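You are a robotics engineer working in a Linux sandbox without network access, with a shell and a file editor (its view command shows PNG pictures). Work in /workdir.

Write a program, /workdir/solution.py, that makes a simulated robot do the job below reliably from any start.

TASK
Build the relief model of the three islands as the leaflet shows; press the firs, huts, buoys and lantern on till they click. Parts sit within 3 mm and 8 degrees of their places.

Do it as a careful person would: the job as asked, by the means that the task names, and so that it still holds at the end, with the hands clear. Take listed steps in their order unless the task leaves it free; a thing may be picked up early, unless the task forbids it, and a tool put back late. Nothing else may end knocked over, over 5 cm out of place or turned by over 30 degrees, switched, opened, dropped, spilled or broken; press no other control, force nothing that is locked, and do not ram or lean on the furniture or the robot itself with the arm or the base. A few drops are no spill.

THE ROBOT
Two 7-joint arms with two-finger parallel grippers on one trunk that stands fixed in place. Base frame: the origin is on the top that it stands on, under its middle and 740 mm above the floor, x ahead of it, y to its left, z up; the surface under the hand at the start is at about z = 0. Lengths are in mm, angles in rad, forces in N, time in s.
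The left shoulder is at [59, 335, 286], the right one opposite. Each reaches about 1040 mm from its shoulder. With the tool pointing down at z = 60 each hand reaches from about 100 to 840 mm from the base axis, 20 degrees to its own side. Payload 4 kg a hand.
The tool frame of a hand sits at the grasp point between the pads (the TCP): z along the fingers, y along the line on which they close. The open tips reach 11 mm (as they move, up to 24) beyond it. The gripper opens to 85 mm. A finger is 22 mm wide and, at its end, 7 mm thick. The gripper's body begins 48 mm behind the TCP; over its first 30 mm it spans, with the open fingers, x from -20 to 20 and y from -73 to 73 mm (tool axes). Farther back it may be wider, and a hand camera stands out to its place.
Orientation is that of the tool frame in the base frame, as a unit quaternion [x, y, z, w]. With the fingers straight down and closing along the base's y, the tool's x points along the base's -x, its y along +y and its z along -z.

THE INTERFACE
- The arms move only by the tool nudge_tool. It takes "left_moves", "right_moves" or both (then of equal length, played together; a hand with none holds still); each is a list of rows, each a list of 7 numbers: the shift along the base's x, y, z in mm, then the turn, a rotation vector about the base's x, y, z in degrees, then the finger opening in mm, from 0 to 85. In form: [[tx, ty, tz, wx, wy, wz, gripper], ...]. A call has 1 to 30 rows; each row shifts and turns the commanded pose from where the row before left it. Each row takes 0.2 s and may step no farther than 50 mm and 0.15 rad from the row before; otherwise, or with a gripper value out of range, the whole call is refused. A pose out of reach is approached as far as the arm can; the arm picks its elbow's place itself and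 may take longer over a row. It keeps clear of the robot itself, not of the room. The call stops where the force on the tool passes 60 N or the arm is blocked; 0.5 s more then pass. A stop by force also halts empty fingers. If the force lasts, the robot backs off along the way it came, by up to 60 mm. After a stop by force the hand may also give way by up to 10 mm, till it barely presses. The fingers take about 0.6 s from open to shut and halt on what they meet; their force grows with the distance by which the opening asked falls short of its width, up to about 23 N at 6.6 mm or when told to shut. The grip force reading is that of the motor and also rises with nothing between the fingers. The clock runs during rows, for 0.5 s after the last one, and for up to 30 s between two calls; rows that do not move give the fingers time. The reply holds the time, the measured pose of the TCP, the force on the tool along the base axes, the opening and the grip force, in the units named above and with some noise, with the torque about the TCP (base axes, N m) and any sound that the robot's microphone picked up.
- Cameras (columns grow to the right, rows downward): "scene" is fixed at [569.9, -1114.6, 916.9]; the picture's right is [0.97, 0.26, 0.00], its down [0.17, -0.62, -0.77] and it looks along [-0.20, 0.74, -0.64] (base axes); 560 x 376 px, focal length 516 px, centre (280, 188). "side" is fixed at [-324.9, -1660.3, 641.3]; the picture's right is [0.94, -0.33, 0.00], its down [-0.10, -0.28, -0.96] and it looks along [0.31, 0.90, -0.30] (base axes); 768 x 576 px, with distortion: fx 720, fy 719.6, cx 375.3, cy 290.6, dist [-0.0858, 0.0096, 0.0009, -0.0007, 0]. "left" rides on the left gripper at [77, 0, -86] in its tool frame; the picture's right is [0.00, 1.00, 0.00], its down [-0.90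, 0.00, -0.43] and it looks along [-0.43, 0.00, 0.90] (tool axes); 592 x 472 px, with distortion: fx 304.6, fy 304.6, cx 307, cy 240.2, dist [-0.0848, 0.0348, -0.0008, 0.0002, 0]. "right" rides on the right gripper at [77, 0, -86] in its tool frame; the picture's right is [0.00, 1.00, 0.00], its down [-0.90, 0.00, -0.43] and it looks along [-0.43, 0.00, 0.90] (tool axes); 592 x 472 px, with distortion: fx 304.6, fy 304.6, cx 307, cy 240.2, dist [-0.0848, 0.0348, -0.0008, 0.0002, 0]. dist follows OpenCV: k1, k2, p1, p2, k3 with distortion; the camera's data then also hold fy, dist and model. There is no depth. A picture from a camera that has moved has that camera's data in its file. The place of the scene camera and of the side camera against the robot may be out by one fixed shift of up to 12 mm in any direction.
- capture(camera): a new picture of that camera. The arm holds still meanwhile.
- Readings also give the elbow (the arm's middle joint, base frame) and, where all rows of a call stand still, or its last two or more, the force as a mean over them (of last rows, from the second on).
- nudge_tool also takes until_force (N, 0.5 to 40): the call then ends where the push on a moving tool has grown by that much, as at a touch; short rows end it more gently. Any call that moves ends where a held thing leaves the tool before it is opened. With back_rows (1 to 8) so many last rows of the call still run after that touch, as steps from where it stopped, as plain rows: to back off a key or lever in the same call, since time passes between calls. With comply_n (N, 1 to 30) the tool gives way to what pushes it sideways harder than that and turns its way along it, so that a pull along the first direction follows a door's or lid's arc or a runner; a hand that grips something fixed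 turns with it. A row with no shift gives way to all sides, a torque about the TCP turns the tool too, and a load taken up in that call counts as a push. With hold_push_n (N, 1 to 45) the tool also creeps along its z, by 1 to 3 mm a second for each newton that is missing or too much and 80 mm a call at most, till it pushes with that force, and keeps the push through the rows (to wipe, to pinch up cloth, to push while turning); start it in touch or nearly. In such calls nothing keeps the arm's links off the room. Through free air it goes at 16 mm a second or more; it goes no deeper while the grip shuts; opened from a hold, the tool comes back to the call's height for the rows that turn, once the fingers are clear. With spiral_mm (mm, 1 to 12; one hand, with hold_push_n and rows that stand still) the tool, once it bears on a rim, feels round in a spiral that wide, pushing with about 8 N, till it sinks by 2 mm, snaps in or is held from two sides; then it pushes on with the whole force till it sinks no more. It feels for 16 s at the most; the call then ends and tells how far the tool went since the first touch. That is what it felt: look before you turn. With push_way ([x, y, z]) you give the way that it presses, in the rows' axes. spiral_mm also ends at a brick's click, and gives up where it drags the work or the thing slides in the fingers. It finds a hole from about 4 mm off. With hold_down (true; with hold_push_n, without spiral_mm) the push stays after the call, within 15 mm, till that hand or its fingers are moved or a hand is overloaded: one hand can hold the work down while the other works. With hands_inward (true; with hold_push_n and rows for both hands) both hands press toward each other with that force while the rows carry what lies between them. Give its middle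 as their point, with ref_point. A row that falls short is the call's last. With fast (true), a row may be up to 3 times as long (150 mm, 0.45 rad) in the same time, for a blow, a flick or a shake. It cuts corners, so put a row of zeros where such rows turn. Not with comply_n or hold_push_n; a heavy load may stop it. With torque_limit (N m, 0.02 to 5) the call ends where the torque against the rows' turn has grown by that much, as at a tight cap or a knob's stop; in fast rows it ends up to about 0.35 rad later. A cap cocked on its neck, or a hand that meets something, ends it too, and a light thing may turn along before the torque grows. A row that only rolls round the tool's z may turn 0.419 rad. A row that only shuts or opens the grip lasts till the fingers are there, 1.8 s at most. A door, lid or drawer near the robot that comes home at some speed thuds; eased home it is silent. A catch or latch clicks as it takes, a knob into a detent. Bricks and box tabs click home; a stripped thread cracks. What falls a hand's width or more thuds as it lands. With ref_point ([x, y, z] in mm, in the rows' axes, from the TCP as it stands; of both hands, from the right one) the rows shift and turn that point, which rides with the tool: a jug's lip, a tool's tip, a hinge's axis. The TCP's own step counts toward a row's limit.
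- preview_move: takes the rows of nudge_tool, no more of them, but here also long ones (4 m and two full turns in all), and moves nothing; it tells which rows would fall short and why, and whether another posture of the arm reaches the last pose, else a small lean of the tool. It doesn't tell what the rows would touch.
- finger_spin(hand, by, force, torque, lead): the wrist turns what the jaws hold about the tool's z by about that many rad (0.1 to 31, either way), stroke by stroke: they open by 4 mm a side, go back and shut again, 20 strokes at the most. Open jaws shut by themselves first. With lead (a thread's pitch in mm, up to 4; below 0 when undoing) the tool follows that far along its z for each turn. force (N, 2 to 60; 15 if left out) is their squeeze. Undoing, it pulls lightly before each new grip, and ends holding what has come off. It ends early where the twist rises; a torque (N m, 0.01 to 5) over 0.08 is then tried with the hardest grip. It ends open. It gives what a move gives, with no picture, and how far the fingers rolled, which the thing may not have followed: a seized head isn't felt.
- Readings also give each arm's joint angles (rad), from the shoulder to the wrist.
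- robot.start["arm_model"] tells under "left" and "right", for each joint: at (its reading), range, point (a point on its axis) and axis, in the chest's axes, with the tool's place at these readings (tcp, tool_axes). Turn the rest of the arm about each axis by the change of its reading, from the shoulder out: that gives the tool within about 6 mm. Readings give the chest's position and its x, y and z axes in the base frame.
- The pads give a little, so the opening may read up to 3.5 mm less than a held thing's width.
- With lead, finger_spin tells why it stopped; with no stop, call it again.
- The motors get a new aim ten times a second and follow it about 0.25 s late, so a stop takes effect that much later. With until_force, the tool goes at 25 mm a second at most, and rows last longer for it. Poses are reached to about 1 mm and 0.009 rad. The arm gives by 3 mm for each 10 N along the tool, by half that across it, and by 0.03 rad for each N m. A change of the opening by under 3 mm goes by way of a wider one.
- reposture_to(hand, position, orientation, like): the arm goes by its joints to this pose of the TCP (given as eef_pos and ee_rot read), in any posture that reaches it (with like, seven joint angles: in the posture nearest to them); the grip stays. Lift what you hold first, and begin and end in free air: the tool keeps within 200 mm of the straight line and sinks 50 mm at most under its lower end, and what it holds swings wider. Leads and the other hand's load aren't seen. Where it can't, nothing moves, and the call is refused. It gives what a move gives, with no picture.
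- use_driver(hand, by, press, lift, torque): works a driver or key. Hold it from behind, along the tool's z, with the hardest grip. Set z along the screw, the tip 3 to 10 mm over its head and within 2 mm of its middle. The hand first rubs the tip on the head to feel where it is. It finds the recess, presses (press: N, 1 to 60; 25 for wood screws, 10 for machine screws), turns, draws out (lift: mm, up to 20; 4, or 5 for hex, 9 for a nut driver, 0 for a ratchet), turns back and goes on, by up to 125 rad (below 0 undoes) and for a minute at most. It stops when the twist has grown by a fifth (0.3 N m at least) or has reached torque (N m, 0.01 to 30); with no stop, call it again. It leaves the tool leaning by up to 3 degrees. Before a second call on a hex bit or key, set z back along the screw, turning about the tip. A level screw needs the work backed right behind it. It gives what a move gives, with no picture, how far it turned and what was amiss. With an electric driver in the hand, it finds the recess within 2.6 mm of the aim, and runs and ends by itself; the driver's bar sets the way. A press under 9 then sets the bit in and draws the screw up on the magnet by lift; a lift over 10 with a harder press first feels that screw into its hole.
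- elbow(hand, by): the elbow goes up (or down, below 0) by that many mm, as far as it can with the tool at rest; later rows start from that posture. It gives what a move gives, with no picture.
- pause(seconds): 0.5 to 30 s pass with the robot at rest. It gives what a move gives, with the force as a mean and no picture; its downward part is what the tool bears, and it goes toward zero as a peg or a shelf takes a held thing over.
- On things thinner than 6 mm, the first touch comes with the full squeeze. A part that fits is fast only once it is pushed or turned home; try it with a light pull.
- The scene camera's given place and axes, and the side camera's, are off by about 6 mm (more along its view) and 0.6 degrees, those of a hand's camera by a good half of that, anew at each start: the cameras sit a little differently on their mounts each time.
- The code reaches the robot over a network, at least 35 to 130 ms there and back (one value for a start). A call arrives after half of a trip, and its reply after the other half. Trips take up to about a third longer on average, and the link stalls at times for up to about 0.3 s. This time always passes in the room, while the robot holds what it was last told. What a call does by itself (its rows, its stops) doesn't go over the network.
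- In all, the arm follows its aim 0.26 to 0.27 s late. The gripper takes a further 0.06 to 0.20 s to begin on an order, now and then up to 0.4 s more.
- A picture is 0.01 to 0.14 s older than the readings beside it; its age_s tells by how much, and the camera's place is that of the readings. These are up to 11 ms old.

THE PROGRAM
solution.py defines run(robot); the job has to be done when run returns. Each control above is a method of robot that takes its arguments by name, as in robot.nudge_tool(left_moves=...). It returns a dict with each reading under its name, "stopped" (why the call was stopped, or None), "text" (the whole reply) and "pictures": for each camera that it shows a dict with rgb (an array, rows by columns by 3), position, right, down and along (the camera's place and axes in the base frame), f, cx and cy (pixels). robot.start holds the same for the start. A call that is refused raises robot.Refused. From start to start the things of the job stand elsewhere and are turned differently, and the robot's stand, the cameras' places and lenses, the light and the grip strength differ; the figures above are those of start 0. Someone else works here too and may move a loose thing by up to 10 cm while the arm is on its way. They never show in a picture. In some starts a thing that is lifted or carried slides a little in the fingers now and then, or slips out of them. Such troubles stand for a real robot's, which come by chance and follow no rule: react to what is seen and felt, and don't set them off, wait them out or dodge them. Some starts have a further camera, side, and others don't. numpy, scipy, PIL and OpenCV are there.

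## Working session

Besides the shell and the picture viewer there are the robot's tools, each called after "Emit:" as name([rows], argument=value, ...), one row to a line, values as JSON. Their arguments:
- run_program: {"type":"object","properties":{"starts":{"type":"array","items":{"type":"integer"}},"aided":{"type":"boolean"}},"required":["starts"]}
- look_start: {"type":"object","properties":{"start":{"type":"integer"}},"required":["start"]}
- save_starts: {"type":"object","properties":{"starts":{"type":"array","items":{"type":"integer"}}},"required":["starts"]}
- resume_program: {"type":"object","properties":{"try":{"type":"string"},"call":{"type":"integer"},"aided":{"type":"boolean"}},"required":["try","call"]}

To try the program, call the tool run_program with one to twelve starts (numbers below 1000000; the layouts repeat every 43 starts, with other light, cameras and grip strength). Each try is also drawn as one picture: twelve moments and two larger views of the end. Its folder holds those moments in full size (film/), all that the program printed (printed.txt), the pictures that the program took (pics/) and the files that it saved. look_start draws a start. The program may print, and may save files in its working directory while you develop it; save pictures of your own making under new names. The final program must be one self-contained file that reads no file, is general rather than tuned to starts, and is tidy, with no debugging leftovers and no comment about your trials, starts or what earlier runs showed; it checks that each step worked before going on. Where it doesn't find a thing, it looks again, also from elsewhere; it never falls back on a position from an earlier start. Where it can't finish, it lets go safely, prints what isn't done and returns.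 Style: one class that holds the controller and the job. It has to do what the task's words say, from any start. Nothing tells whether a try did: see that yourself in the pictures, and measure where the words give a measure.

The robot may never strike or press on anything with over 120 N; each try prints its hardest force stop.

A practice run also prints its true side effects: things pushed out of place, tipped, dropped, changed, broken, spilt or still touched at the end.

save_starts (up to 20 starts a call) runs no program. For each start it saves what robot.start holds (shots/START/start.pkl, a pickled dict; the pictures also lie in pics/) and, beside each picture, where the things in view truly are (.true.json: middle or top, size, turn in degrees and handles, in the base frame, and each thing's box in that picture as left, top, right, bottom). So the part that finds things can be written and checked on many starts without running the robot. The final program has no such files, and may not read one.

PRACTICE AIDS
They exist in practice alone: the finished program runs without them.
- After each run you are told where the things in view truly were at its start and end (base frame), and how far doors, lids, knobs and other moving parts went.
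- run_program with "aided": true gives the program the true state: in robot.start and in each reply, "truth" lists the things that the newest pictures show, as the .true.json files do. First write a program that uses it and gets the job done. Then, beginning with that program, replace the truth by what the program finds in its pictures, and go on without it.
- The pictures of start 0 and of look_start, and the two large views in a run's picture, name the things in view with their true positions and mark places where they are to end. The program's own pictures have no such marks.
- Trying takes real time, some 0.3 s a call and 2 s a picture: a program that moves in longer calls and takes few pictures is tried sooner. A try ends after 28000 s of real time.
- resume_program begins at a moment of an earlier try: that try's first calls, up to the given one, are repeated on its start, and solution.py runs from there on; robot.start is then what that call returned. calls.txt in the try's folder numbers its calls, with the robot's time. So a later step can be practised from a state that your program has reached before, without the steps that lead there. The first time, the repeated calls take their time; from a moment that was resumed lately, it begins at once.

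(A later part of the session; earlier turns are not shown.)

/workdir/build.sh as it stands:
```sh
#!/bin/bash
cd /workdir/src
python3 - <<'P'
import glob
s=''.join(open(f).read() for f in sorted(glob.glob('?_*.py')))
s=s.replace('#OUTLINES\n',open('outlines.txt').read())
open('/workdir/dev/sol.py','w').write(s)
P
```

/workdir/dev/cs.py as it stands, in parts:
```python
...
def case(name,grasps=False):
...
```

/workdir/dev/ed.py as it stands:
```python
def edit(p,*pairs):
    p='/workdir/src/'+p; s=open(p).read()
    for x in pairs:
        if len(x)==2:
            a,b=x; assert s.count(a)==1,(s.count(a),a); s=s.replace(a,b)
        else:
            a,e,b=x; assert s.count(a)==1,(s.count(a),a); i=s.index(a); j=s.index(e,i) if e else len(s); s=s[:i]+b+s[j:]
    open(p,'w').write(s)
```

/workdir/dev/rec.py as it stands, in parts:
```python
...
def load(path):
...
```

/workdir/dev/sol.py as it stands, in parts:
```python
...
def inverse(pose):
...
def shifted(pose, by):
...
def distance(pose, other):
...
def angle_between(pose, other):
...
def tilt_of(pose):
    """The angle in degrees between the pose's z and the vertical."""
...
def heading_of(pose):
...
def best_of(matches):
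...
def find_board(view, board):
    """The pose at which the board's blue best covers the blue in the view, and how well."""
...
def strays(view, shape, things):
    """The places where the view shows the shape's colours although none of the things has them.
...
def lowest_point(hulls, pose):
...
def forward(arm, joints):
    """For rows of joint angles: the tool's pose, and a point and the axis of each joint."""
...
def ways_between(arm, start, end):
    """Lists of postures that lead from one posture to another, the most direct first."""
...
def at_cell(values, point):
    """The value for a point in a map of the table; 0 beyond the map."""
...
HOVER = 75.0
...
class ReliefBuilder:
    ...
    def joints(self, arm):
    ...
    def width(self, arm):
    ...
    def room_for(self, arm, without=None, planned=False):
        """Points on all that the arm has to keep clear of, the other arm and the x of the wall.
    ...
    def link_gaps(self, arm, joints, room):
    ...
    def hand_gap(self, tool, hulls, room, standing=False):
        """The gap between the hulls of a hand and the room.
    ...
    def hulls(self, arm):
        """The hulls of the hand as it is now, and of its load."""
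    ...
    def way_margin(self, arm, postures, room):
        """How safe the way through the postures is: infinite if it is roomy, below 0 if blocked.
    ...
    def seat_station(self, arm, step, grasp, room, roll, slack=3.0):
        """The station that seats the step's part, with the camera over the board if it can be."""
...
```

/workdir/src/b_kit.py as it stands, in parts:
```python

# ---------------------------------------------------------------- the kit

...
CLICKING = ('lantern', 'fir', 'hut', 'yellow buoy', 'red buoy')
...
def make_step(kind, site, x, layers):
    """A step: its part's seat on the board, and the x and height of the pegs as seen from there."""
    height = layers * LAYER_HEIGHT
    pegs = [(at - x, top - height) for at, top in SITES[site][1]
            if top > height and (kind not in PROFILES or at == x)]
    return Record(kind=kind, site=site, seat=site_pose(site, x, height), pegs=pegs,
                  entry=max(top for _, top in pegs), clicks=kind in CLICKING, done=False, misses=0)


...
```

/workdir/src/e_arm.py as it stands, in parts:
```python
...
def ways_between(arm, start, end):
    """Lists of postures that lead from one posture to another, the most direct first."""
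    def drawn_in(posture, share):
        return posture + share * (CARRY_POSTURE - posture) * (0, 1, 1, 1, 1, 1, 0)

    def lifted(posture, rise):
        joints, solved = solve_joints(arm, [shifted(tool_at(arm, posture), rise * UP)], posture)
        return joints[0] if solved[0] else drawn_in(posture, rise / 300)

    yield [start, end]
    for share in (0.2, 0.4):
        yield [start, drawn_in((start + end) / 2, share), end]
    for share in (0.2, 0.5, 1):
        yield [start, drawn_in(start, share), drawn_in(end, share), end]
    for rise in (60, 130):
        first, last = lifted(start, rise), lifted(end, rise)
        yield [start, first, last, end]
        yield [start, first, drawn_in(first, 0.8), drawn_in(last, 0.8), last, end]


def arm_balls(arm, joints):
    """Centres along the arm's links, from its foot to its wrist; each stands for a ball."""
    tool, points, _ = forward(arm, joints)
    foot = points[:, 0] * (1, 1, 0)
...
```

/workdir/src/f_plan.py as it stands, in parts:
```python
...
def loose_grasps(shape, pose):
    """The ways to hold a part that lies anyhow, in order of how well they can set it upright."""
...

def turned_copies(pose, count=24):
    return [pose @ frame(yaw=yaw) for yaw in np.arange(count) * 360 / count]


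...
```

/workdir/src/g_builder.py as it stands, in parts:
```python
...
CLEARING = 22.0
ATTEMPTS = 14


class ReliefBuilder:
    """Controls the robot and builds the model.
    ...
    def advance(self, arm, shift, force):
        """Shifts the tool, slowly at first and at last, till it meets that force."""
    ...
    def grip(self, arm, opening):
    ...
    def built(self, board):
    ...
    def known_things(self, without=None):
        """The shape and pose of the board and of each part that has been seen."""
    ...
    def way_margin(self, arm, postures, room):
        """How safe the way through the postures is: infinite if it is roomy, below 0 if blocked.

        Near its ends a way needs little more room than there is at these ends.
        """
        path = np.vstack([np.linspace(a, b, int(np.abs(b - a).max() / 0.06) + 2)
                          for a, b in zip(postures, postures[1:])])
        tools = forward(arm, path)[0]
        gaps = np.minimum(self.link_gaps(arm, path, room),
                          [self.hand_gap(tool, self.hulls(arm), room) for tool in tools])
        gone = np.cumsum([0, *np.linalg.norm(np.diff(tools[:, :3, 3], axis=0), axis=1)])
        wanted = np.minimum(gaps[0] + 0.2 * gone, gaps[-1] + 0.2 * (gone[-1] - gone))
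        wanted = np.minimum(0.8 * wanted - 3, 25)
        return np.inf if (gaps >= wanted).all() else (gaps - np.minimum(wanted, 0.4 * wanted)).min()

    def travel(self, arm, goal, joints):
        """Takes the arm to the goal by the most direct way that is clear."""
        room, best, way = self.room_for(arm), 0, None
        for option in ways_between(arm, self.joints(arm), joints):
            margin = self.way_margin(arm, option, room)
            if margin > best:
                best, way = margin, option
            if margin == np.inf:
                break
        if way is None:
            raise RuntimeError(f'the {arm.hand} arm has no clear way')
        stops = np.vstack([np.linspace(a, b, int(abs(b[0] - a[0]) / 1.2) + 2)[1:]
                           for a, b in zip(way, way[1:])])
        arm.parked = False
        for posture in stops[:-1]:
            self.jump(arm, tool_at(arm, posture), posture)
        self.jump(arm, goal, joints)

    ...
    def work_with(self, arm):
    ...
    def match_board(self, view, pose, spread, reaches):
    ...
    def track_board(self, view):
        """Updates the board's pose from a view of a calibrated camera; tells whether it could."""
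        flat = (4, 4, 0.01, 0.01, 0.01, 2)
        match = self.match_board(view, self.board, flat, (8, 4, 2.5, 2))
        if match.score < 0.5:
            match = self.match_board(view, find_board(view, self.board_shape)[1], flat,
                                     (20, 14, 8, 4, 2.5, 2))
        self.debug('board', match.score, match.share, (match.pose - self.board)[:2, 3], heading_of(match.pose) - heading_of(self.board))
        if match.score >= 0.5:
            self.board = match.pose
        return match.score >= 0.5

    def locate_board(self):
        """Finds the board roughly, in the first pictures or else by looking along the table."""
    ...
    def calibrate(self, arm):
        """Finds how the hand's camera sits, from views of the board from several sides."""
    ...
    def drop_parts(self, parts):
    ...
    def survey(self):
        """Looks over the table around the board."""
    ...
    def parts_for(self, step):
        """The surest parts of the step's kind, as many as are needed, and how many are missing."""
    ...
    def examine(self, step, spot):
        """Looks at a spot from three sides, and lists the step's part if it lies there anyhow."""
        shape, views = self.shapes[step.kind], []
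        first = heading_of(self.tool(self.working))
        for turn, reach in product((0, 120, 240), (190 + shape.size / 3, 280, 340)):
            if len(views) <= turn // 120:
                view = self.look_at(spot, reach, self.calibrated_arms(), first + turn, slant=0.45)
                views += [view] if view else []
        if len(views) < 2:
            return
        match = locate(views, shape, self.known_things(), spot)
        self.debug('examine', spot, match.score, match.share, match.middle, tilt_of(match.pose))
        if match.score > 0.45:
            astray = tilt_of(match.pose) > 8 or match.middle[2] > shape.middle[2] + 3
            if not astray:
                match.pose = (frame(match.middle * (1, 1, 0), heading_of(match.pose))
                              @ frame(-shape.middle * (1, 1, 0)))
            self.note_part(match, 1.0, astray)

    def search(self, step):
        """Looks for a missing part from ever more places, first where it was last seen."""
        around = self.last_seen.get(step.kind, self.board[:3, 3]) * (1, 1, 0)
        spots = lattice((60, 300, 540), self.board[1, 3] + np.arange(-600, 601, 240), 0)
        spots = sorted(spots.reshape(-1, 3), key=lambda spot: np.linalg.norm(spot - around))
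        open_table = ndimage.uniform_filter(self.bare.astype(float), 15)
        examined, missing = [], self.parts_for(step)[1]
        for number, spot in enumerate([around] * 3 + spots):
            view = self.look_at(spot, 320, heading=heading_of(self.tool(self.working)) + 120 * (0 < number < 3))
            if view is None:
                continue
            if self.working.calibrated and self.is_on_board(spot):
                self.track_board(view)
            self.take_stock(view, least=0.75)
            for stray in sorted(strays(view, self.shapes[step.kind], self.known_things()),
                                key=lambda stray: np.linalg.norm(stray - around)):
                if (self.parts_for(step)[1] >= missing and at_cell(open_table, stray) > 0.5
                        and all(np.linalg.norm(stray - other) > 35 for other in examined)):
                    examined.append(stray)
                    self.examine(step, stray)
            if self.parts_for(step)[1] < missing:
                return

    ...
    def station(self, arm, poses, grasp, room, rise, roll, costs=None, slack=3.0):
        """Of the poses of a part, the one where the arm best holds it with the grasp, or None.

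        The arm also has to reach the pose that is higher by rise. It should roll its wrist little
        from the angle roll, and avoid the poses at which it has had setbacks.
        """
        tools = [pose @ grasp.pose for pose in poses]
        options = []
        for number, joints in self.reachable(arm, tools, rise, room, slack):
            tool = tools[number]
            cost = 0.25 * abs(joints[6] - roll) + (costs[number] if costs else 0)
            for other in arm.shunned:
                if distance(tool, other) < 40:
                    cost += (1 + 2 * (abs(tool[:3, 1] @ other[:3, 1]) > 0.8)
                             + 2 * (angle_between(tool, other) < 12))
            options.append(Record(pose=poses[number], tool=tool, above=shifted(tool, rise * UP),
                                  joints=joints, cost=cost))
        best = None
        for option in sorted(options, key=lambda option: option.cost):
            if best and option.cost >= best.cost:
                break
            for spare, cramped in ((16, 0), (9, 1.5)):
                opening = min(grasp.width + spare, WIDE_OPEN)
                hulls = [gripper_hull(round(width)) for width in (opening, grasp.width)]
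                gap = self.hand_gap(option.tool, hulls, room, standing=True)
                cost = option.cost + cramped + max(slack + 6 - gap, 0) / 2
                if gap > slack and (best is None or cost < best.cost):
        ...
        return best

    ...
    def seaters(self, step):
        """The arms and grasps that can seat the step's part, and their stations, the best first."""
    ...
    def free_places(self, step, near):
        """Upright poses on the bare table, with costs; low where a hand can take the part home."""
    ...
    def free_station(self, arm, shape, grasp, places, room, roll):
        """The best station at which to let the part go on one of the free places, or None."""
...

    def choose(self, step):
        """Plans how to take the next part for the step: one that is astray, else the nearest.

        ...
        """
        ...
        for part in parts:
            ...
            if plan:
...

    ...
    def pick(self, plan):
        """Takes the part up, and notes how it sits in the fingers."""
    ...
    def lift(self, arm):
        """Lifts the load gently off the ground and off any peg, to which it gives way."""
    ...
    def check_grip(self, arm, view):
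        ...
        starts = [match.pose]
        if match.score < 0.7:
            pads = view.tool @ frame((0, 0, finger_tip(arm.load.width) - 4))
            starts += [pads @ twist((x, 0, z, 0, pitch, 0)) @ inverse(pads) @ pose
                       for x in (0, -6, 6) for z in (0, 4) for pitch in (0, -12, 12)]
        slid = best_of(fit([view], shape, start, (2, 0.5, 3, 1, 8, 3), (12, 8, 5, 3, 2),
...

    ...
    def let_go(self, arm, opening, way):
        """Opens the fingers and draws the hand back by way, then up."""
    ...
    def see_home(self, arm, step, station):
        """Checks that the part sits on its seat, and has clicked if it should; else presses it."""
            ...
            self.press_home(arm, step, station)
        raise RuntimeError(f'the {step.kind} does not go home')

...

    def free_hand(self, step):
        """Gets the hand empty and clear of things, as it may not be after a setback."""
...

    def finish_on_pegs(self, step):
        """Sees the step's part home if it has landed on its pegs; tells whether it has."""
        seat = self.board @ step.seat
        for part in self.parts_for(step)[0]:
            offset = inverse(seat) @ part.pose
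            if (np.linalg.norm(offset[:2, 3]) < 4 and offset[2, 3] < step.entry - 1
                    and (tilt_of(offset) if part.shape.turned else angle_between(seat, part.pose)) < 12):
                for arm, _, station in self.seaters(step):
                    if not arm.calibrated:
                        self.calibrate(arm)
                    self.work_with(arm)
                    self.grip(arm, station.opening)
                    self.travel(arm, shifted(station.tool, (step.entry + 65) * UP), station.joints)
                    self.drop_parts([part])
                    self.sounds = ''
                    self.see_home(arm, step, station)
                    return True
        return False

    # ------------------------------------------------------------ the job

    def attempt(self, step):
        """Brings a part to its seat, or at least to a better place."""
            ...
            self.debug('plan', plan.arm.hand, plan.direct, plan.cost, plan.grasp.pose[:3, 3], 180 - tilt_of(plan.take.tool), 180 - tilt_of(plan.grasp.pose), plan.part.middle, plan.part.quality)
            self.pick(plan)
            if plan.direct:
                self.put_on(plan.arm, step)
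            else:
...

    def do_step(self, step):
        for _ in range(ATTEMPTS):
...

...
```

View /workdir/view/a.png

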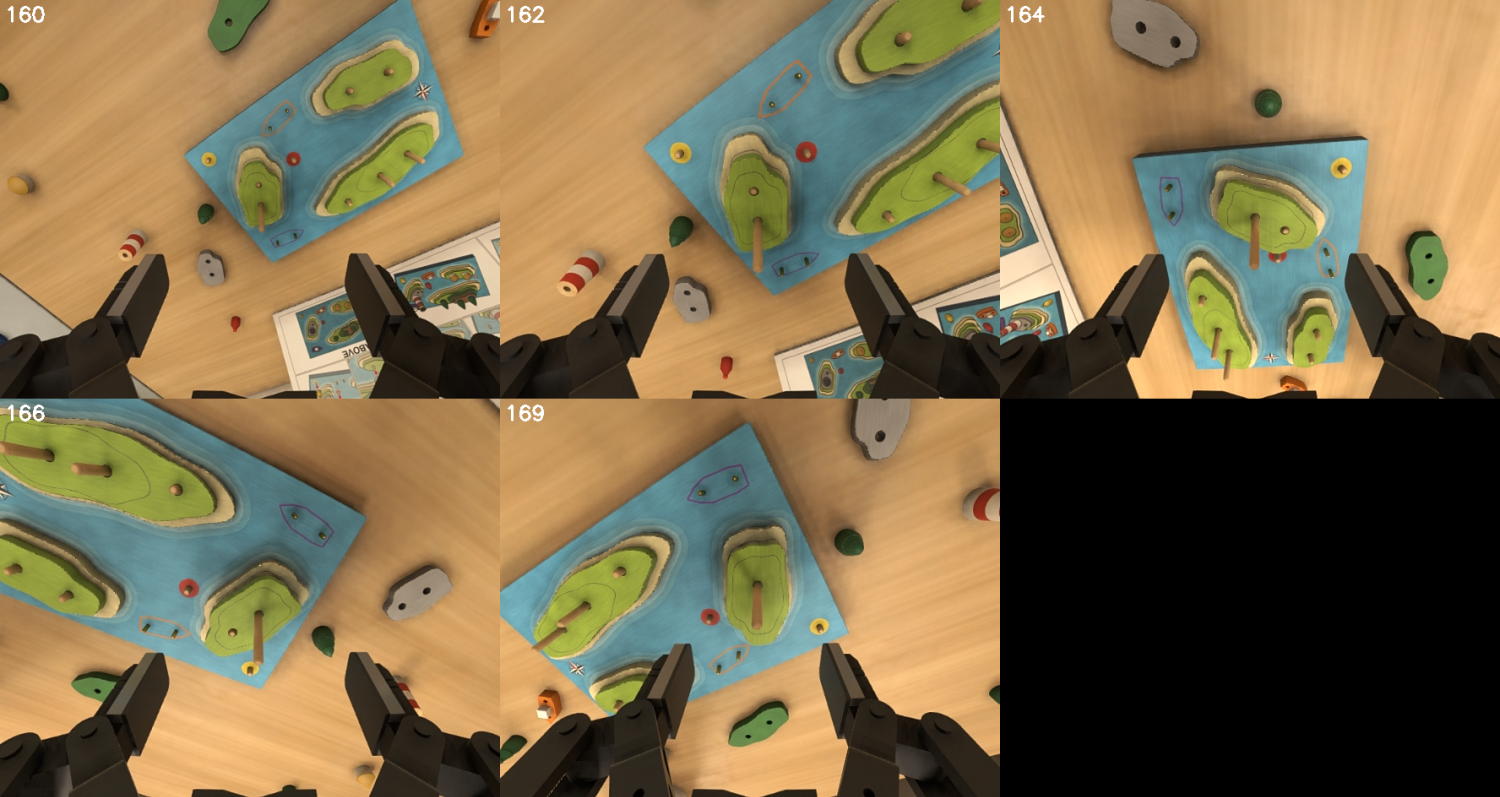

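```bash
cd /workdir; grep -A22 "STEP long hilltop" runs/014_start6/trace.txt | cut -c1-150;  grep -A22 "STEP long hilltop" runs/014_start5/trace.txt | cut -c1-150; grep -A14 "STEP round rock" runs/014_start6/trace.txt | cut -c1-150; cd dev; python3 pics.py 014_start6 215-237
```

```text
    STEP long hilltop 671.10 212
    confirm 0.83 1.00 [-0.3  0.3  0. ]
    plan right True 0.81 [ 0.1  0.5 25.7] 0.00 0.00 [313.3 173.2   5.5] 0.95
    pick [-0.7 -0.5 -0.8] -1.24
    grip 0.74 [-0.7  0.2 -0. ] 0.74 [-0.6  0.2 -0.1] 0.46 0.00
    board 0.83 0.29 [-0.   0.2] -0.03
    low 2.09 [0.1 0.4] [-0.5  1.7 -0.7] 
    spiral [ 0.4 -6.4 -1.2] 
    low -1.01 [ 0.7 -6.6] [ 0.1  0.  -0.3] 
    board 0.52 0.34 [-0.1 -0.7] -0.88
    seen 0.67 1.00 [-1.  -0.7 -9.4]
Setback: the long hilltop is not on its pegs. 720.0 228
    board 0.89 0.31 [ 0.7 -5.5] -0.01
    examine [371.8 -45.   18. ] 0.58 1.00 [377.5 -51.9  57.4] 3.11
    confirm 0.66 1.00 [ 0.7 -0.6 -0. ]
    plan right False 12.46 [-0.1 -0.7 18.7] 0.00 3.11 [378.2 -52.5  57.4] 1.00
    pick [-0.4  0.2 -0.2] -1.34
    put down 1.27 [270.  115.1   0.3] 0.00 3.21
    confirm 0.84 1.00 [ 1.8 -0.3 -0. ]
    plan left True 0.64 [ 0.1  0.5 25.7] 0.00 0.00 [268.7 114.4   5.5] 0.95
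    pick [ 0.2  0.2 -1.2] -1.04
    grip 0.76 [-0.5  0.2  0. ] 0.78 [-0.7  0.2  0.3] 0.23 0.00
    board 0.85 0.29 [ 0.3 -1. ] -0.02
    STEP long hilltop 471.60 165
    confirm 0.88 1.00 [ 0.5 -1.6 -0. ]
    plan right True 2.05 [-5.9  0.4 25.7] 0.00 0.00 [213.5 208.1   5.5] 0.95
    pick [ 0.5 -0.2 -0.1] -1.02
    grip 0.81 [0.3 0.2 0. ] 0.82 [ 0.4  0.1 -0.1] 0.59 0.00
    board 0.86 0.28 [-0.7  0.5] -0.37
    low 20.20 [ 0.4 -0.2] [-0.2 -0.3  0.7] 
    spiral [-3.6  0.3 -0.2] ght hand): it sank and bears again, or is held fro
    low -0.20 [-3.6  0.6] [-0.2  0.4 -0.4] 
    board 0.90 0.31 [10.5  6.6] -1.31
    seen 0.15 1.00 [ 0.  -0.1  6. ]
Setback: the long hilltop is not on its pegs. 541.5 189
    board 0.95 0.28 [-0.1 -0.1] 0.03
    examine [ 368.9 -157.6   18. ] 0.76 1.00 [ 365.2 -167.    57.3] 1.33
    confirm 0.76 1.00 [-0.1 -0.2 -0. ]
    plan left False 9.73 [ 0.2  0.2 17.9] 0.00 1.33 [ 365.  -167.2   57.3] 1.00
    pick [-0.2 -0.1  0.2] -1.15
    put down 1.11 [315.   25.1   0. ] 0.00 1.21
    confirm 0.91 1.00 [-2.  -0.3  0. ]
    plan left True 0.69 [ 0.1  0.5 25.7] 0.00 0.00 [313.   24.7   5.5] 0.95
    pick [-0.7 -0.1  0.8] -1.04
    grip 0.85 [-0.5  0.7  0. ] 0.84 [-0.3  0.7 -0.2] 0.29 0.00
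    board 0.81 0.29 [-0.2 -0.2] 0.22
    STEP round rock 319.30 116
    confirm 0.88 1.00 [ 0.2  1.1 -0. ]
    plan right True 1.88 [ 3.5 -0.3 24.9] 0.00 0.00 [ 417.3 -329.6    5.5] 0.95
    pick [ 0.7  0.3 -1.3] -0.29
    grip 0.82 [-0.2  0.3 -0. ] 0.83 [ 0.2  0.3 -0.7] 1.00 0.00
    board 0.89 0.30 [ 0.5 -0.4] -0.04
    low 63.40 [ 0.4 -0.1] [0.2 1.2 0. ] 
    spiral [-0.2  0.4 17.1] ght hand): it sank and bears again, or is held fro
    low 17.10 [-0.2  0.4] [-0.1 -0.3  1.1] 
    spiral [-7.4 -0.2  6.2] ght hand): it sank and bears again, or is held fro
    low 5.80 [-7.9  0.6] [-0.8  0.1  0.8] 
    spiral [-12.1   3.9  -1.9] 
    low -1.70 [-11.8   4.2] [-0.4 -0.1  0.2] 
    board 0.82 0.37 [15.6 -3.6] 5.41
    seen 0.02 1.00 [-0.1 -0.1 30.2]
```

View /workdir/view/a.png

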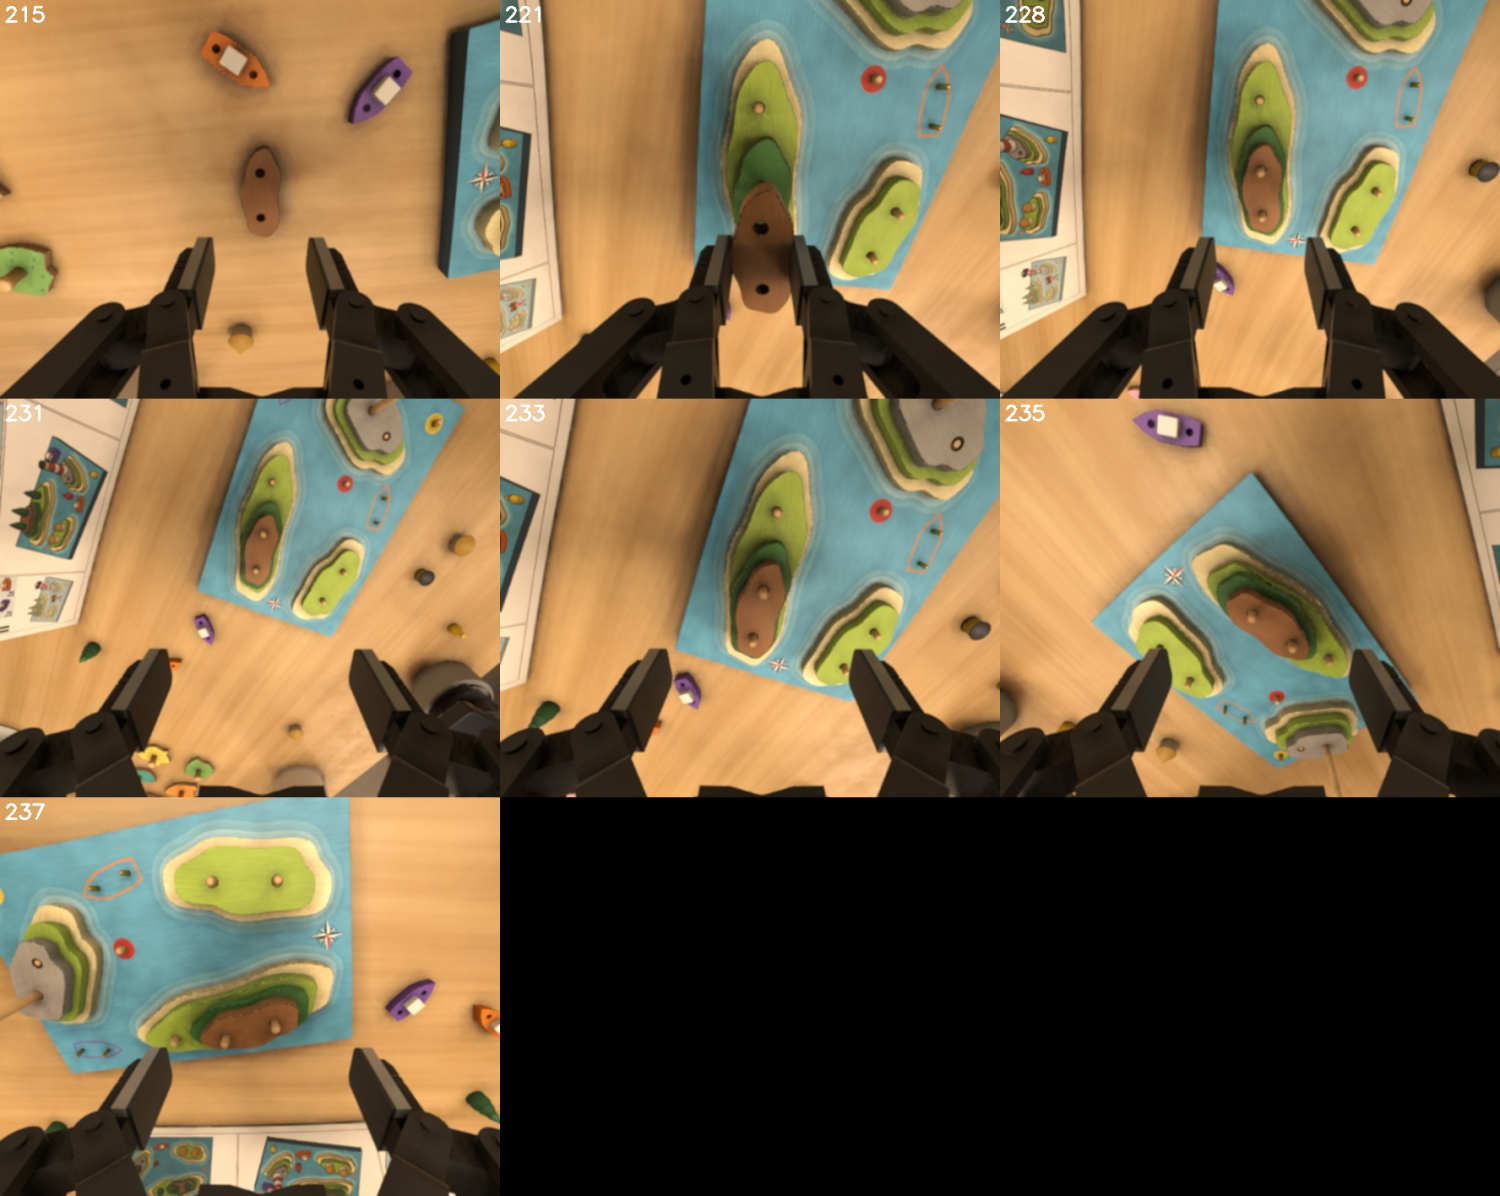

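```bash
cd /workdir; grep -A28 "STEP round sand" runs/014_start1/trace.txt | cut -c1-150;  grep -A40 "STEP oval meadow" runs/014_start1/trace.txt | cut -c1-150; grep -A60 "STEP purple boat" runs/014_start0/trace.txt | cut -c1-150; ls dev/cases | grep way
```

```text
    STEP round sand 707.00 187
Setback: the left arm has no clear way. 709.8 188
Setback: the left arm has no clear way. 709.8 188
Setback: the left arm has no clear way. 709.8 188
Setback: the left arm has no clear way. 709.8 188
Setback: the left arm has no clear way. 709.8 188
Setback: the left arm has no clear way. 709.8 188
Setback: the left arm has no clear way. 709.8 188
Setback: the left arm has no clear way. 709.8 188
Setback: the left arm has no clear way. 709.8 188
Setback: the left arm has no clear way. 709.8 188
Setback: the left arm has no clear way. 709.8 188
Setback: the left arm has no clear way. 709.8 188
Setback: the left arm has no clear way. 709.8 188
Setback: the left arm has no clear way. 709.8 188
    STEP long meadow 709.80 188
    confirm 0.85 1.00 [-0.5 -0.5 -0. ]
    plan left True 2.08 [17.8  1.3 23.9] 0.00 0.00 [488.6 -30.7   5.5] 0.95
    pick [ 1.1 -0.3 -0.1] 0.09
    INJECT [422.1  -7.6 116.8]
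Setback: the long meadow left the fingers. 760.3 198
    board 0.81 0.46 [-0.1 -0.3] 0.04
    examine [450.7 -13.2  18. ] 0.84 1.00 [450.3 -20.8  17.7] 35.33
    confirm 0.84 0.96 [ 0.5 -0.2 -0. ]
    plan right False 9.02 [53.2 -2.2 26.3] 35.00 3.81 [450.8 -21.   17.7] 1.00
    pick [-0.5 -0.4 -0.3] -2.03
    put down 2.64 [ 339.1 -424.8    0. ] 0.00 3.62
    confirm 0.82 1.00 [-1.7  4.7 -0. ]
    plan right True 1.40 [17.8  1.3 23.9] 0.00 0.00 [ 328.3 -435.3    5.5] 0.95
    STEP oval meadow 905.00 238
    confirm 0.91 1.00 [-1.1  0.1 -0. ]
    plan right True 1.63 [ 0.1  0.6 24.7] 0.00 0.00 [ 484.2 -169.1    5.5] 0.95
    pick [-0.2  0.3 -0.1] -0.74
    INJECT [372.7 -15.4 110.1]
Setback: the oval meadow left the fingers. 933.8 247
    board 0.94 0.40 [-0.   0.2] -0.03
    examine [461.5 -68.1  18. ] 0.69 1.00 [463.5 -66.7   5. ] 178.12
    confirm 0.72 1.00 [ 0.6  0.1 -0. ]
    plan right False 23.70 [-26.1 -15.7 -18.2] 10.00 168.83 [464.  -66.7   5. ] 1.00
    pick [2.6 1.2 4.8] -24.20
Setback: the fingers did not close on the oval meadow. 1021.8 264
    examine [458.4 -69.6  18. ] 0.68 1.00 [459.3 -73.1   4.8] 177.78
    confirm 0.75 1.00 [ 0.2 -0.2 -0. ]
    plan left False 23.56 [-26.  -15.9 -18.2] 10.00 168.73 [459.6 -73.3   4.8] 1.00
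    pick [4.3 0.4 4.9] -24.49
Setback: the fingers did not close on the oval meadow. 1128.2 286
    examine [466.7 -76.8  18. ] 0.71 1.00 [457.5 -80.8   4.3] 179.51
Setback: no hand can take the oval meadow. 1161.4 297
    examine [456.5 -81.6  18. ] 0.69 1.00 [457.6 -80.7   4.4] 179.10
Setback: no hand can take the oval meadow. 1209.2 305
    examine [459.6 -75.   18. ] 0.72 1.00 [457.7 -80.8   4.2] 178.68
Setback: no hand can take the oval meadow. 1263.3 313
    examine [467.  -75.5  18. ] 0.72 1.00 [457.4 -80.9   4.5] 179.32
Setback: no hand can take the oval meadow. 1317.6 321
    examine [456.5 -81.8  18. ] 0.69 1.00 [457.6 -80.9   4.5] 178.96
Setback: no hand can take the oval meadow. 1366.1 329
    examine [459.4 -75.   18. ] 0.73 1.00 [457.6 -80.9   4.1] 178.61
Setback: no hand can take the oval meadow. 1420.6 337
    examine [466.8 -75.4  18. ] 0.73 1.00 [457.4 -80.8   4.3] 178.94
Setback: no hand can take the oval meadow. 1474.5 345
    examine [456.6 -81.7  18. ] 0.69 1.00 [457.6 -80.7   4.5] 179.15
Setback: no hand can take the oval meadow. 1522.8 353
    examine [459.5 -75.   18. ] 0.73 1.00 [457.6 -80.8   4.3] 178.56
Setback: no hand can take the oval meadow. 1577.8 361
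    examine [467.5 -75.4  18. ] 0.71 1.00 [457.5 -80.9   4.2] 179.18
Setback: no hand can take the oval meadow. 1631.7 369
    examine [456.7 -82.1  18. ] 0.69 1.00 [457.6 -80.9   4.6] 178.60
    confirm 0.76 1.00 [-0.1 -0.   0. ]
    plan right False 28.08 [-28.4 -10.6 -18.4] 10.00 169.21 [457.6 -80.9   4.6] 1.00
    pick [2.2 2.  5.5] -24.29
    STEP purple boat 4037.20 1046
    confirm 0.83 1.00 [ 0.8 -0.5  0. ]
Setback: the right arm has no clear way. 4065.9 1052
Setback: the right arm has no clear way. 4070.6 1053
Setback: the right arm has no clear way. 4076.2 1054
Setback: the right arm has no clear way. 4081.7 1055
Setback: the right arm has no clear way. 4087.1 1056
Setback: the right arm has no clear way. 4092.5 1057
    confirm 0.92 1.00 [-1.  -0.1  0. ]
    confirm 0.79 1.00 [0.7 0.1 0. ]
    confirm 0.89 1.00 [-0.3  0.1  0. ]
    plan right True 35.46 [-3.   0.  28.7] 30.00 30.00 [ 85.6 159.6  10. ] 0.95
    pick [-0.3  0.3  0.3] 0.40
    INJECT [ 370.5 -234.4   80.1]
Setback: the purple boat left the fingers. 4194.6 1082
    board 0.79 0.25 [0.3 0.6] 0.01
    examine [ 371.7 -190.2   18. ] 0.75 1.00 [ 370.8 -188.7   27.9] 0.98
    confirm 0.78 1.00 [-0.3 -0.3  0. ]
    plan right False 3.52 [-0.2 -0.  26.6] 0.00 0.98 [ 370.5 -189.    27.9] 1.00
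    pick [-0.1 -0.3 -0.2] 0.28
    put down 0.79 [ 478.5 -277.6    0. ] 0.00 0.98
    confirm 0.89 1.00 [1.  0.8 0. ]
    plan right True 4.87 [18.8 -0.  28.5] 15.00 15.00 [ 481.  -274.2   10. ] 0.95
    pick [ 0.7  0.2 -0.4] 0.10
    grip 0.75 [-1.2 -0.3  0.3] 0.78 [-1.9 -0.2  0.5] 1.72 0.00
    board 0.87 0.12 [-0.3  0. ] 0.04
    low -0.26 [-0.3 -0.5] [ 2.  -3.6  0.6] 
    board 0.86 0.19 [0.2 0.2] -0.01
    seen 0.78 1.00 [-0.1 -0.1 -0.1]
    STEP orange boat 4343.80 1120
    confirm 0.82 1.00 [-0.3  0.9  0. ]
    plan right True 4.55 [-0.8  0.  28.5] 15.00 15.00 [306.4 298.6  10. ] 0.95
    pick [-0.1 -0.8  0.7] 0.10
    INJECT [300.8  30.5  72.5]
Setback: the orange boat left the fingers. 4374.4 1130
    confirm 0.88 1.00 [-0.4 -0.   0. ]
    plan right True 4.26 [-0.8  0.  28.5] 15.00 15.00 [313.6  87.5  10. ] 0.95
    pick [-0.7 -0.3 -0.4] 0.20
    grip 0.74 [-0.4 -0.2  0.1] 0.78 [-1.  -0.1  1.1] 0.35 0.00
    board 0.65 0.15 [-0.2 -0.9] -0.02
    low 8.13 [ 0.2 -0.5] [-0.4 -0.7  0.1] 
    spiral [-1.6  0.9  0.1] ght hand): it sank and bears again, or is held fro
    low 0.13 [-1.7  0.8] [-0.1  0.8  0.4] 
    board 0.87 0.17 [-0.6  0.1] -0.31
    seen 0.86 1.00 [-0.4 -0.  -0.1]
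Not done: []
```

```bash
cd /workdir/dev; python3 - <<'E'
from ed import edit
edit('b_kit.py',("clicks=kind in CLICKING, done=False, misses=0)","clicks=kind in CLICKING, done=False,\n                  stuck=False, misses=0)"))
edit('g_builder.py',
('''        if match.score < 0.5:
            match = self.match_board(view, find_board(view, self.board_shape)[1], flat,
                                     (20, 14, 8, 4, 2.5, 2))
        self.debug''','''        if match.score < 0.7:
            match = best_of([match] + [self.match_board(view, pose, flat, (20, 14, 8, 4, 2.5, 2))
                                       for pose in (self.board, find_board(view, self.board_shape)[1])])
        self.debug'''),
('        if match.score > 0.45:\n            astray','        if match.score > 0.4:\n            astray'),
('''            for stray in sorted(strays(view, self.shapes[step.kind], self.known_things()),
                                key=lambda stray: np.linalg.norm(stray - around)):
                if (self.parts_for(step)[1] >= missing and at_cell(open_table, stray) > 0.5
                        and all(''','''            for stray, share in sorted(strays(view, self.shapes[step.kind], self.known_things()), key=lambda
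                                       found: np.linalg.norm(found[0] - around) - 400 * min(found[1], 0.5)):
                if (self.parts_for(step)[1] >= missing and (step.misses or share > 0.2)
                        and at_cell(open_table, stray) > (0.3 if step.misses else 0.6)
                        and all('''),
('''        raise RuntimeError(f'the {step.kind} does not go home')''','''        step.stuck = True
        raise RuntimeError(f'the {step.kind} does not go home')'''),
('    def finish_on_pegs(self','    # ---------','''    def finish_on_pegs(self, step):
        """Sees the step's part home if it has landed on its pegs; tells whether it has."""
        seat = self.board @ step.seat
        for part in [] if step.stuck else self.parts_for(step)[0]:
            offset = inverse(seat) @ part.pose
            askew = tilt_of(offset) if part.shape.turned else angle_between(seat, part.pose)
            if np.linalg.norm(offset[:2, 3]) < 4 and offset[2, 3] < step.entry - 1 and askew < 12:
                step.stuck = True
                self.drop_parts([part])
                for arm, _, station in self.seaters(step):
                    if not arm.calibrated:
                        self.calibrate(arm)
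                    self.work_with(arm)
                    self.grip(arm, station.opening)
                    self.travel(arm, shifted(station.tool, (step.entry + 65) * UP), station.joints)
                    self.sounds = ''
                    self.see_home(arm, step, station)
                    break
                return True
        return False

'''),
('''            self.pick(plan)
''','''            self.pick(plan)
            step.stuck = False
'''))
E
ls cases | grep way; cat old014/h?.log | grep done; ls cases | tail -3
```

```text
Not done: ['fir']
6 done 675
Not done: ['fir', 'hut']
3 done 1014
trace1.txt
trace3.txt
trace6.txt
```

```bash
cd /workdir/dev; sleep 200; ls cases | grep -E "way|_1_|_0_" | tr '\n' ' '
```

```text
014_0_choose_0058.pkl 014_0_choose_0067.pkl 014_0_choose_0151.pkl 014_0_choose_0154.pkl 014_0_choose_0197.pkl 014_0_choose_0200.pkl 014_0_choose_0263.pkl 014_0_choose_0267.pkl 014_0_choose_0280.pkl 014_0_choose_0283.pkl 014_0_choose_0286.pkl 014_0_choose_0289.pkl 014_0_choose_0303.pkl 014_0_choose_0306.pkl 014_0_locate_0058.pkl 014_0_locate_0151.pkl 014_0_locate_0197.pkl 014_0_locate_0263.pkl 014_0_locate_0280.pkl 014_0_locate_0303.pkl 014_0_stray_0052.pkl 014_0_stray_0110.pkl 014_0_stray_0144.pkl 014_0_stray_0191.pkl 014_0_stray_0257.pkl 014_0_stray_0274.pkl 014_1_choose_0046.pkl 014_1_choose_0049.pkl 014_1_choose_0053.pkl 014_1_choose_0150.pkl 014_1_choose_0154.pkl 014_1_choose_0209.pkl 014_1_choose_0215.pkl 014_1_locate_0046.pkl 014_1_locate_0090.pkl 014_1_locate_0150.pkl 014_1_locate_0209.pkl 014_1_stray_0040.pkl 014_1_stray_0077.pkl 014_1_stray_0144.pkl 014_1_stray_0171.pkl 014_1_stray_0203.pkl 014_1_way_0188.pkl 
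```

```bash
cd /workdir; ./build.sh; cd dev; cat > way1.py <<'E'
from cs import *
b,d=case(sys.argv[1],True); arm=[a for a in b.arms if a.hand==d.hand][0]
print('from',b.joints(arm),arm.aim[:3,3],'to',d.joints,d.goal[:3,3],180-tilt_of(d.goal),'w',b.width(arm))
room=b.room_for(arm); other=[a for a in b.arms if a is not arm][0]; print('other',b.joints(other))
for postures in ways_between(arm,b.joints(arm),d.joints):
    path = np.vstack([np.linspace(a, c, int(np.abs(c - a).max() / 0.06) + 2) for a, c in zip(postures, postures[1:])])
    tools=forward(arm,path)[0]; lg=b.link_gaps(arm,path,room); hg=np.array([b.hand_gap(t,b.hulls(arm),room) for t in tools])
    k=np.argmin(np.minimum(lg,hg)); print(len(postures),'margin %.1f'%b.way_margin(arm,postures,room),'ends',lg[[0,-1]],hg[[0,-1]],'min link %.1f hand %.1f at'%(lg.min(),hg.min()),k,len(path),tools[k,:3,3])
E
python3 way1.py 014_1_way_0188
```

```text
from [ 0.92  0.4   0.05  2.01 -0.03  0.73 -2.19] [297.2  39.4 130.9] to [2.25 0.61 0.11 2.41 0.34 0.87 0.14] [ 89.21 213.11  99.14] 44.99998586881151 w 69.8
other [-1.46  0.1   0.12  1.65 -0.01  1.39  1.14]
2 margin -34.8 ends [85.07 38.29] [40.   16.72] min link -27.9 hand -9.4 at 30 40 [ 82.8  173.29  83.71]
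3 margin -47.6 ends [85.07 38.29] [40.   16.72] min link -39.5 hand -18.1 at 32 42 [ 73.47 154.95  94.38]
3 margin -55.8 ends [85.07 38.29] [40.   16.72] min link -46.4 hand -21.0 at 32 42 [ 64.03 136.45 106.78]
4 margin -52.6 ends [85.07 38.29] [40.   16.72] min link -42.6 hand -21.0 at 34 48 [ 51.98 118.45 110.16]
4 margin -56.5 ends [85.07 38.29] [40.   16.72] min link -46.5 hand -21.0 at 37 55 [  3.62  51.81 175.95]
4 margin -58.7 ends [85.07 38.29] [40.   16.72] min link -48.7 hand -21.0 at 44 67 [-79.51   7.03 339.03]
4 margin -30.9 ends [85.07 38.29] [40.   16.72] min link -20.9 hand -6.1 at 37 52 [ 82.53 174.73 145.33]
6 margin -59.0 ends [85.07 38.29] [40.   16.72] min link -49.0 hand -21.0 at 46 71 [-53.01  26.73 282.86]
4 margin -20.1 ends [85.07 38.29] [40.   16.72] min link -10.1 hand -1.2 at 42 61 [ 82.22 180.16 218.38]
6 margin -55.1 ends [85.07 38.29] [40.   16.72] min link -45.1 hand -20.9 at 49 76 [-68.76  45.64 300.2 ]
```

```bash
cd /workdir/dev; cat > way2.py <<'E'
from cs import *
b,d=case(sys.argv[1],True); arm=[a for a in b.arms if a.hand==d.hand][0]
room=b.room_for(arm); s,e=b.joints(arm),d.joints
print('shape first',b.way_margin(arm,[s,np.r_[s[0],e[1:]],e],room),'swing first',b.way_margin(arm,[s,np.r_[e[0],s[1:]],e],room))
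r=np.random.default_rng(0)
for sig in (.25,.5):
    t=time.time(); m=[]
    for k in range(60):
        via=np.clip(s+r.random(7)*(e-s)+sig*r.normal(size=7),*arm.limits.T)
        m.append(b.way_margin(arm,[s,via,e],room))
    print(sig,np.sort(m)[::-1][:8],time.time()-t)
step=[x for x in b.steps if not x.done][0]; print(step.kind)
part=b.parts_for(step)[0][0]; print(part.middle,heading_of(part.pose))
for a in b.arms:
    a.shunned=[]; rm=b.room_for(a,part,planned=True)
    for g in b.grasps[step.kind][:60]:
        st=b.station(a,[part.pose],g,rm,HOVER,0)
        if st: print(a.hand,round(g.cost,1),round(st.cost,1),st.joints,b.link_gaps(a,st.joints,rm),bool(b.seat_station(a,step,g,rm,0)))
E
python3 way2.py 014_1_way_0188 | head -40
```

```text
shape first -11.191167742507682 swing first -55.11070083670718
0.25 [ -1.58  -2.46  -4.89  -6.65  -7.85 -10.15 -10.44 -10.83] 18.266884565353394
0.5 [ 4.6   3.23  2.99  1.75 -0.55 -2.43 -4.81 -5.38] 19.058388233184814
round sand
[ 79.36 207.42   5.5 ] 27.544639537255723
```

```bash
cd /workdir/dev; python3 - <<'E'
from ed import edit
edit('e_arm.py',
('''        yield [start, first, drawn_in(first, 0.8), drawn_in(last, 0.8), last, end]
''','''        yield [start, first, drawn_in(first, 0.8), drawn_in(last, 0.8), last, end]
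    random = np.random.default_rng(0)
    for _ in range(300):
        detour = start + random.random(7) * (end - start) + random.normal(0, 0.5, 7)
        yield [start, np.clip(detour, *arm.limits.T), end]
'''),
('''the most direct first."""''','''the plain ways first."""'''))
edit('g_builder.py',
('''        tools = forward(arm, path)[0]
        gaps = np.minimum(self.link_gaps(arm, path, room),
                          [self.hand_gap(tool, self.hulls(arm), room) for tool in tools])
''','''        tools, gaps = forward(arm, path)[0], self.link_gaps(arm, path, room)
        if gaps.min() < min(0, gaps[0] - 5, gaps[-1] - 5):
            return gaps.min()
        gaps = np.minimum(gaps, [self.hand_gap(tool, self.hulls(arm), room) for tool in tools])
'''),
('''        for option in ways_between(arm, self.joints(arm), joints):
            margin''','''        for number, option in enumerate(ways_between(arm, self.joints(arm), joints)):
            margin'''),
('''            if margin == np.inf:
                break''','''            if best == np.inf or number > 8 and best > 3:
                break'''),
('''                    cost += (1 + 2 * (abs''','''                    cost += (2 + 2 * (abs'''),
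('    def choose(self','    # ---------','''    def plan_relay(self, step, part):
        """The best way to bring the part to a free place of the table, or None."""
        def release(arm, grasp, *terms):
            return self.free_station(arm, part.shape, grasp, places, *terms)

        places = self.free_places(step, part.middle)
        plan = not part.astray and self.plan(part, self.grasps[step.kind], release)
        if plan and plan.take.cost < AWKWARD:
            return plan
        return cheapest(plan, self.plan(part, loose_grasps(part.shape, part.pose), release))

    def choose(self, step):
        """Plans how to take the next part for the step: one that is astray, else the nearest.

        If no hand can well bring a part straight to its seat, the plan takes it to a free place.
        """
        def seat(arm, *terms):
            return self.seat_station(arm, step, *terms)

        parts = sorted(self.parts_for(step)[0], key=lambda part: (
            not part.astray, distance(part.pose, self.working.aim)))
        for part in parts:
            direct = not part.astray and self.plan(part, self.grasps[step.kind], seat)
            plan = direct
            if not direct or direct.take.cost >= AWKWARD:
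                plan = cheapest(direct, self.plan_relay(step, part))
            if plan:
                return Record(**vars(plan), direct=plan is direct)
        self.drop_parts(parts[:1])
        raise RuntimeError(f'no hand can take the {step.kind}')

'''),
('ATTEMPTS = 14\n','AWKWARD = 7.0\nATTEMPTS = 14\n'))
edit('f_plan.py',('def turned_copies(','''def cheapest(*plans):
    return min(filter(None, plans), key=lambda plan: plan.cost, default=None)


def turned_copies('''))
E
cd ..; ./build.sh; cd dev; cat > way3.py <<'E'
from cs import *
b,d=case(sys.argv[1],True)
step=[x for x in b.steps if not x.done][0]; print(step.kind)
for a in b.arms: a.shunned=[]
b.jump=lambda arm,g,j:print('   via',j,g[:3,3])
for k in range(5):
    t=time.time(); p=b.choose(step); print(p.arm.hand,p.direct,'cost %.1f take %.1f tilt %.0f'%(p.cost,p.take.cost,180-tilt_of(p.take.tool)),p.take.joints,p.put.pose[:3,3],'%.1f'%(time.time()-t))
    try: b.travel(p.arm,p.take.above,p.take.joints)
    except RuntimeError as e: print(e)
    print('   %.1f'%(time.time()-t)); p.arm.shunned.append(p.take.tool)
E
python3 way3.py 014_1_way_0188 | head -60
```

```text
round sand
left True cost 8.7 take 0.6 tilt 45 [2.25 0.61 0.11 2.41 0.34 0.87 0.14] [ 329.07 -117.26   18.  ] 1.3
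   via [ 0.6   0.26 -0.69  2.5   0.49  0.52 -0.54] [156.88 147.66 105.69]
   via [ 1.42  0.43 -0.29  2.46  0.41  0.7  -0.2 ] [ 97.27 186.59  83.34]
   via [2.25 0.61 0.11 2.41 0.34 0.87 0.14] [ 89.21 213.11  99.14]
   2.5
left True cost 14.7 take 6.6 tilt 45 [2.25 0.61 0.11 2.41 0.34 0.87 0.14] [ 329.07 -117.26   18.  ] 1.2
   via [ 0.6   0.26 -0.69  2.5   0.49  0.52 -0.54] [156.88 147.66 105.69]
   via [ 1.42  0.43 -0.29  2.46  0.41  0.7  -0.2 ] [ 97.27 186.59  83.34]
   via [2.25 0.61 0.11 2.41 0.34 0.87 0.14] [ 89.21 213.11  99.14]
   2.6
left False cost 16.9 take 12.6 tilt 45 [2.3  0.61 0.13 2.45 0.37 0.84 0.14] [121.37  84.27   0.  ] 22.2
   via [ 1.29  0.73 -0.06  2.5   0.79  1.07 -2.95] [251.52 325.29 147.06]
   via [2.3  0.61 0.13 2.45 0.37 0.84 0.14] [ 94.45 216.42  99.33]
   22.7
left False cost 22.9 take 18.6 tilt 45 [2.3  0.61 0.13 2.45 0.37 0.84 0.14] [121.37  84.27   0.  ] 23.7
   via [ 1.29  0.73 -0.06  2.5   0.79  1.07 -2.95] [251.52 325.29 147.06]
   via [2.3  0.61 0.13 2.45 0.37 0.84 0.14] [ 94.45 216.42  99.33]
   24.3
left False cost 28.9 take 24.6 tilt 45 [2.3  0.61 0.13 2.45 0.37 0.84 0.14] [121.37  84.27   0.  ] 23.7
   via [ 1.29  0.73 -0.06  2.5   0.79  1.07 -2.95] [251.52 325.29 147.06]
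   via [2.3  0.61 0.13 2.45 0.37 0.84 0.14] [ 94.45 216.42  99.33]
   24.3
```

```bash
cd /workdir/dev; python3 - <<'E'
from ed import edit
edit('g_builder.py',
('    def do_step(self',None,'''    def succeeds(self, action, *terms):
        """Tells whether the action went without a setback; after one, the arms vary their ways."""
        for arm in self.arms:
            arm.errand = None
        try:
            action(*terms)
        except self.setbacks as setback:
            print(f'Setback: {setback}.', self.reading['clock'], self.robot.n)
            for arm in self.arms:
                arm.shunned += [] if arm.errand is None else [arm.errand]
            return False
        return True

    def get_ready(self):
        """Finds the board, calibrates a camera on it and looks for the parts."""
        self.locate_board()
        arms = sorted(self.arms, key=lambda arm: np.linalg.norm(arm.base - self.board[:3, 3]))
        if not any(self.succeeds(self.calibrate, arm) for arm in arms):
            raise RuntimeError('the board does not show clearly')
        self.survey()

    def do_step(self, step):
        for arm in self.arms:
            arm.shunned = []
        for number in range(ATTEMPTS):
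            if step.done or step.misses > 1:
                break
            if number % 4 == 3 and not self.working.load:
                self.succeeds(self.find_board_again)
            self.succeeds(self.attempt, step)
        self.succeeds(self.free_hand, step)

    def debug(self, *items):
        print('   ', *(f'{item:.2f}' if isinstance(item, float) else np.round(item, 1) if isinstance(item, np.ndarray) else item for item in items), file=self.robot.trace)

    def build(self):
        """Takes the steps in order; one that would cover an unfinished step is left out."""
        if any(self.succeeds(self.get_ready) for _ in range(2)):
            for number, step in enumerate(self.steps):
                self.debug('STEP', step.kind, self.reading['clock'], self.robot.n)
                if all(other.done for other in self.steps[:number] if other.site == step.site):
                    self.do_step(step)
        for arm in self.arms:
            self.succeeds(self.park, arm)
        left = [step.kind for step in self.steps if not step.done]
        print(f'Not done: {", ".join(left)}.' if left else 'The model is built.')


def run(robot):
    ReliefBuilder(robot).build()
'''),
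('    def free_hand(self','    def finish_on_pegs','''    def set_down_here(self, arm):
        """Lowers the load onto whatever is under it, and lets go."""
        self.advance(arm, -(lowest_point([arm.load.hull], arm.aim) + 3) * UP, 3)
        self.let_go(arm, self.width(arm) + 9, 25 * UP)

    def free_hand(self, step):
        """Gets the hand empty and clear of things, as it may not be after a setback."""
        arm = self.working
        if arm.load:
            self.lift(arm)
            if not any(self.succeeds(self.put_down, arm, step) or not arm.load for _ in range(3)):
                self.set_down_here(arm)
        if self.hand_gap(arm.aim, self.hulls(arm), self.room_for(arm)) < 35 or not arm.opening:
            self.grip(arm, arm.opening or self.width(arm) + 9)
            self.advance(arm, max(85 - lowest_point(self.hulls(arm), arm.aim), 10) * UP, 10)

'''))
E
grep -n "free_hand\|find_board_again" ../src/g_builder.py
```

```text
331:    def find_board_again(self):
749:                self.find_board_again()
871:    def free_hand(self, step):
907:        self.free_hand(step)
951:                self.succeeds(self.find_board_again)
953:        self.succeeds(self.free_hand, step)
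```

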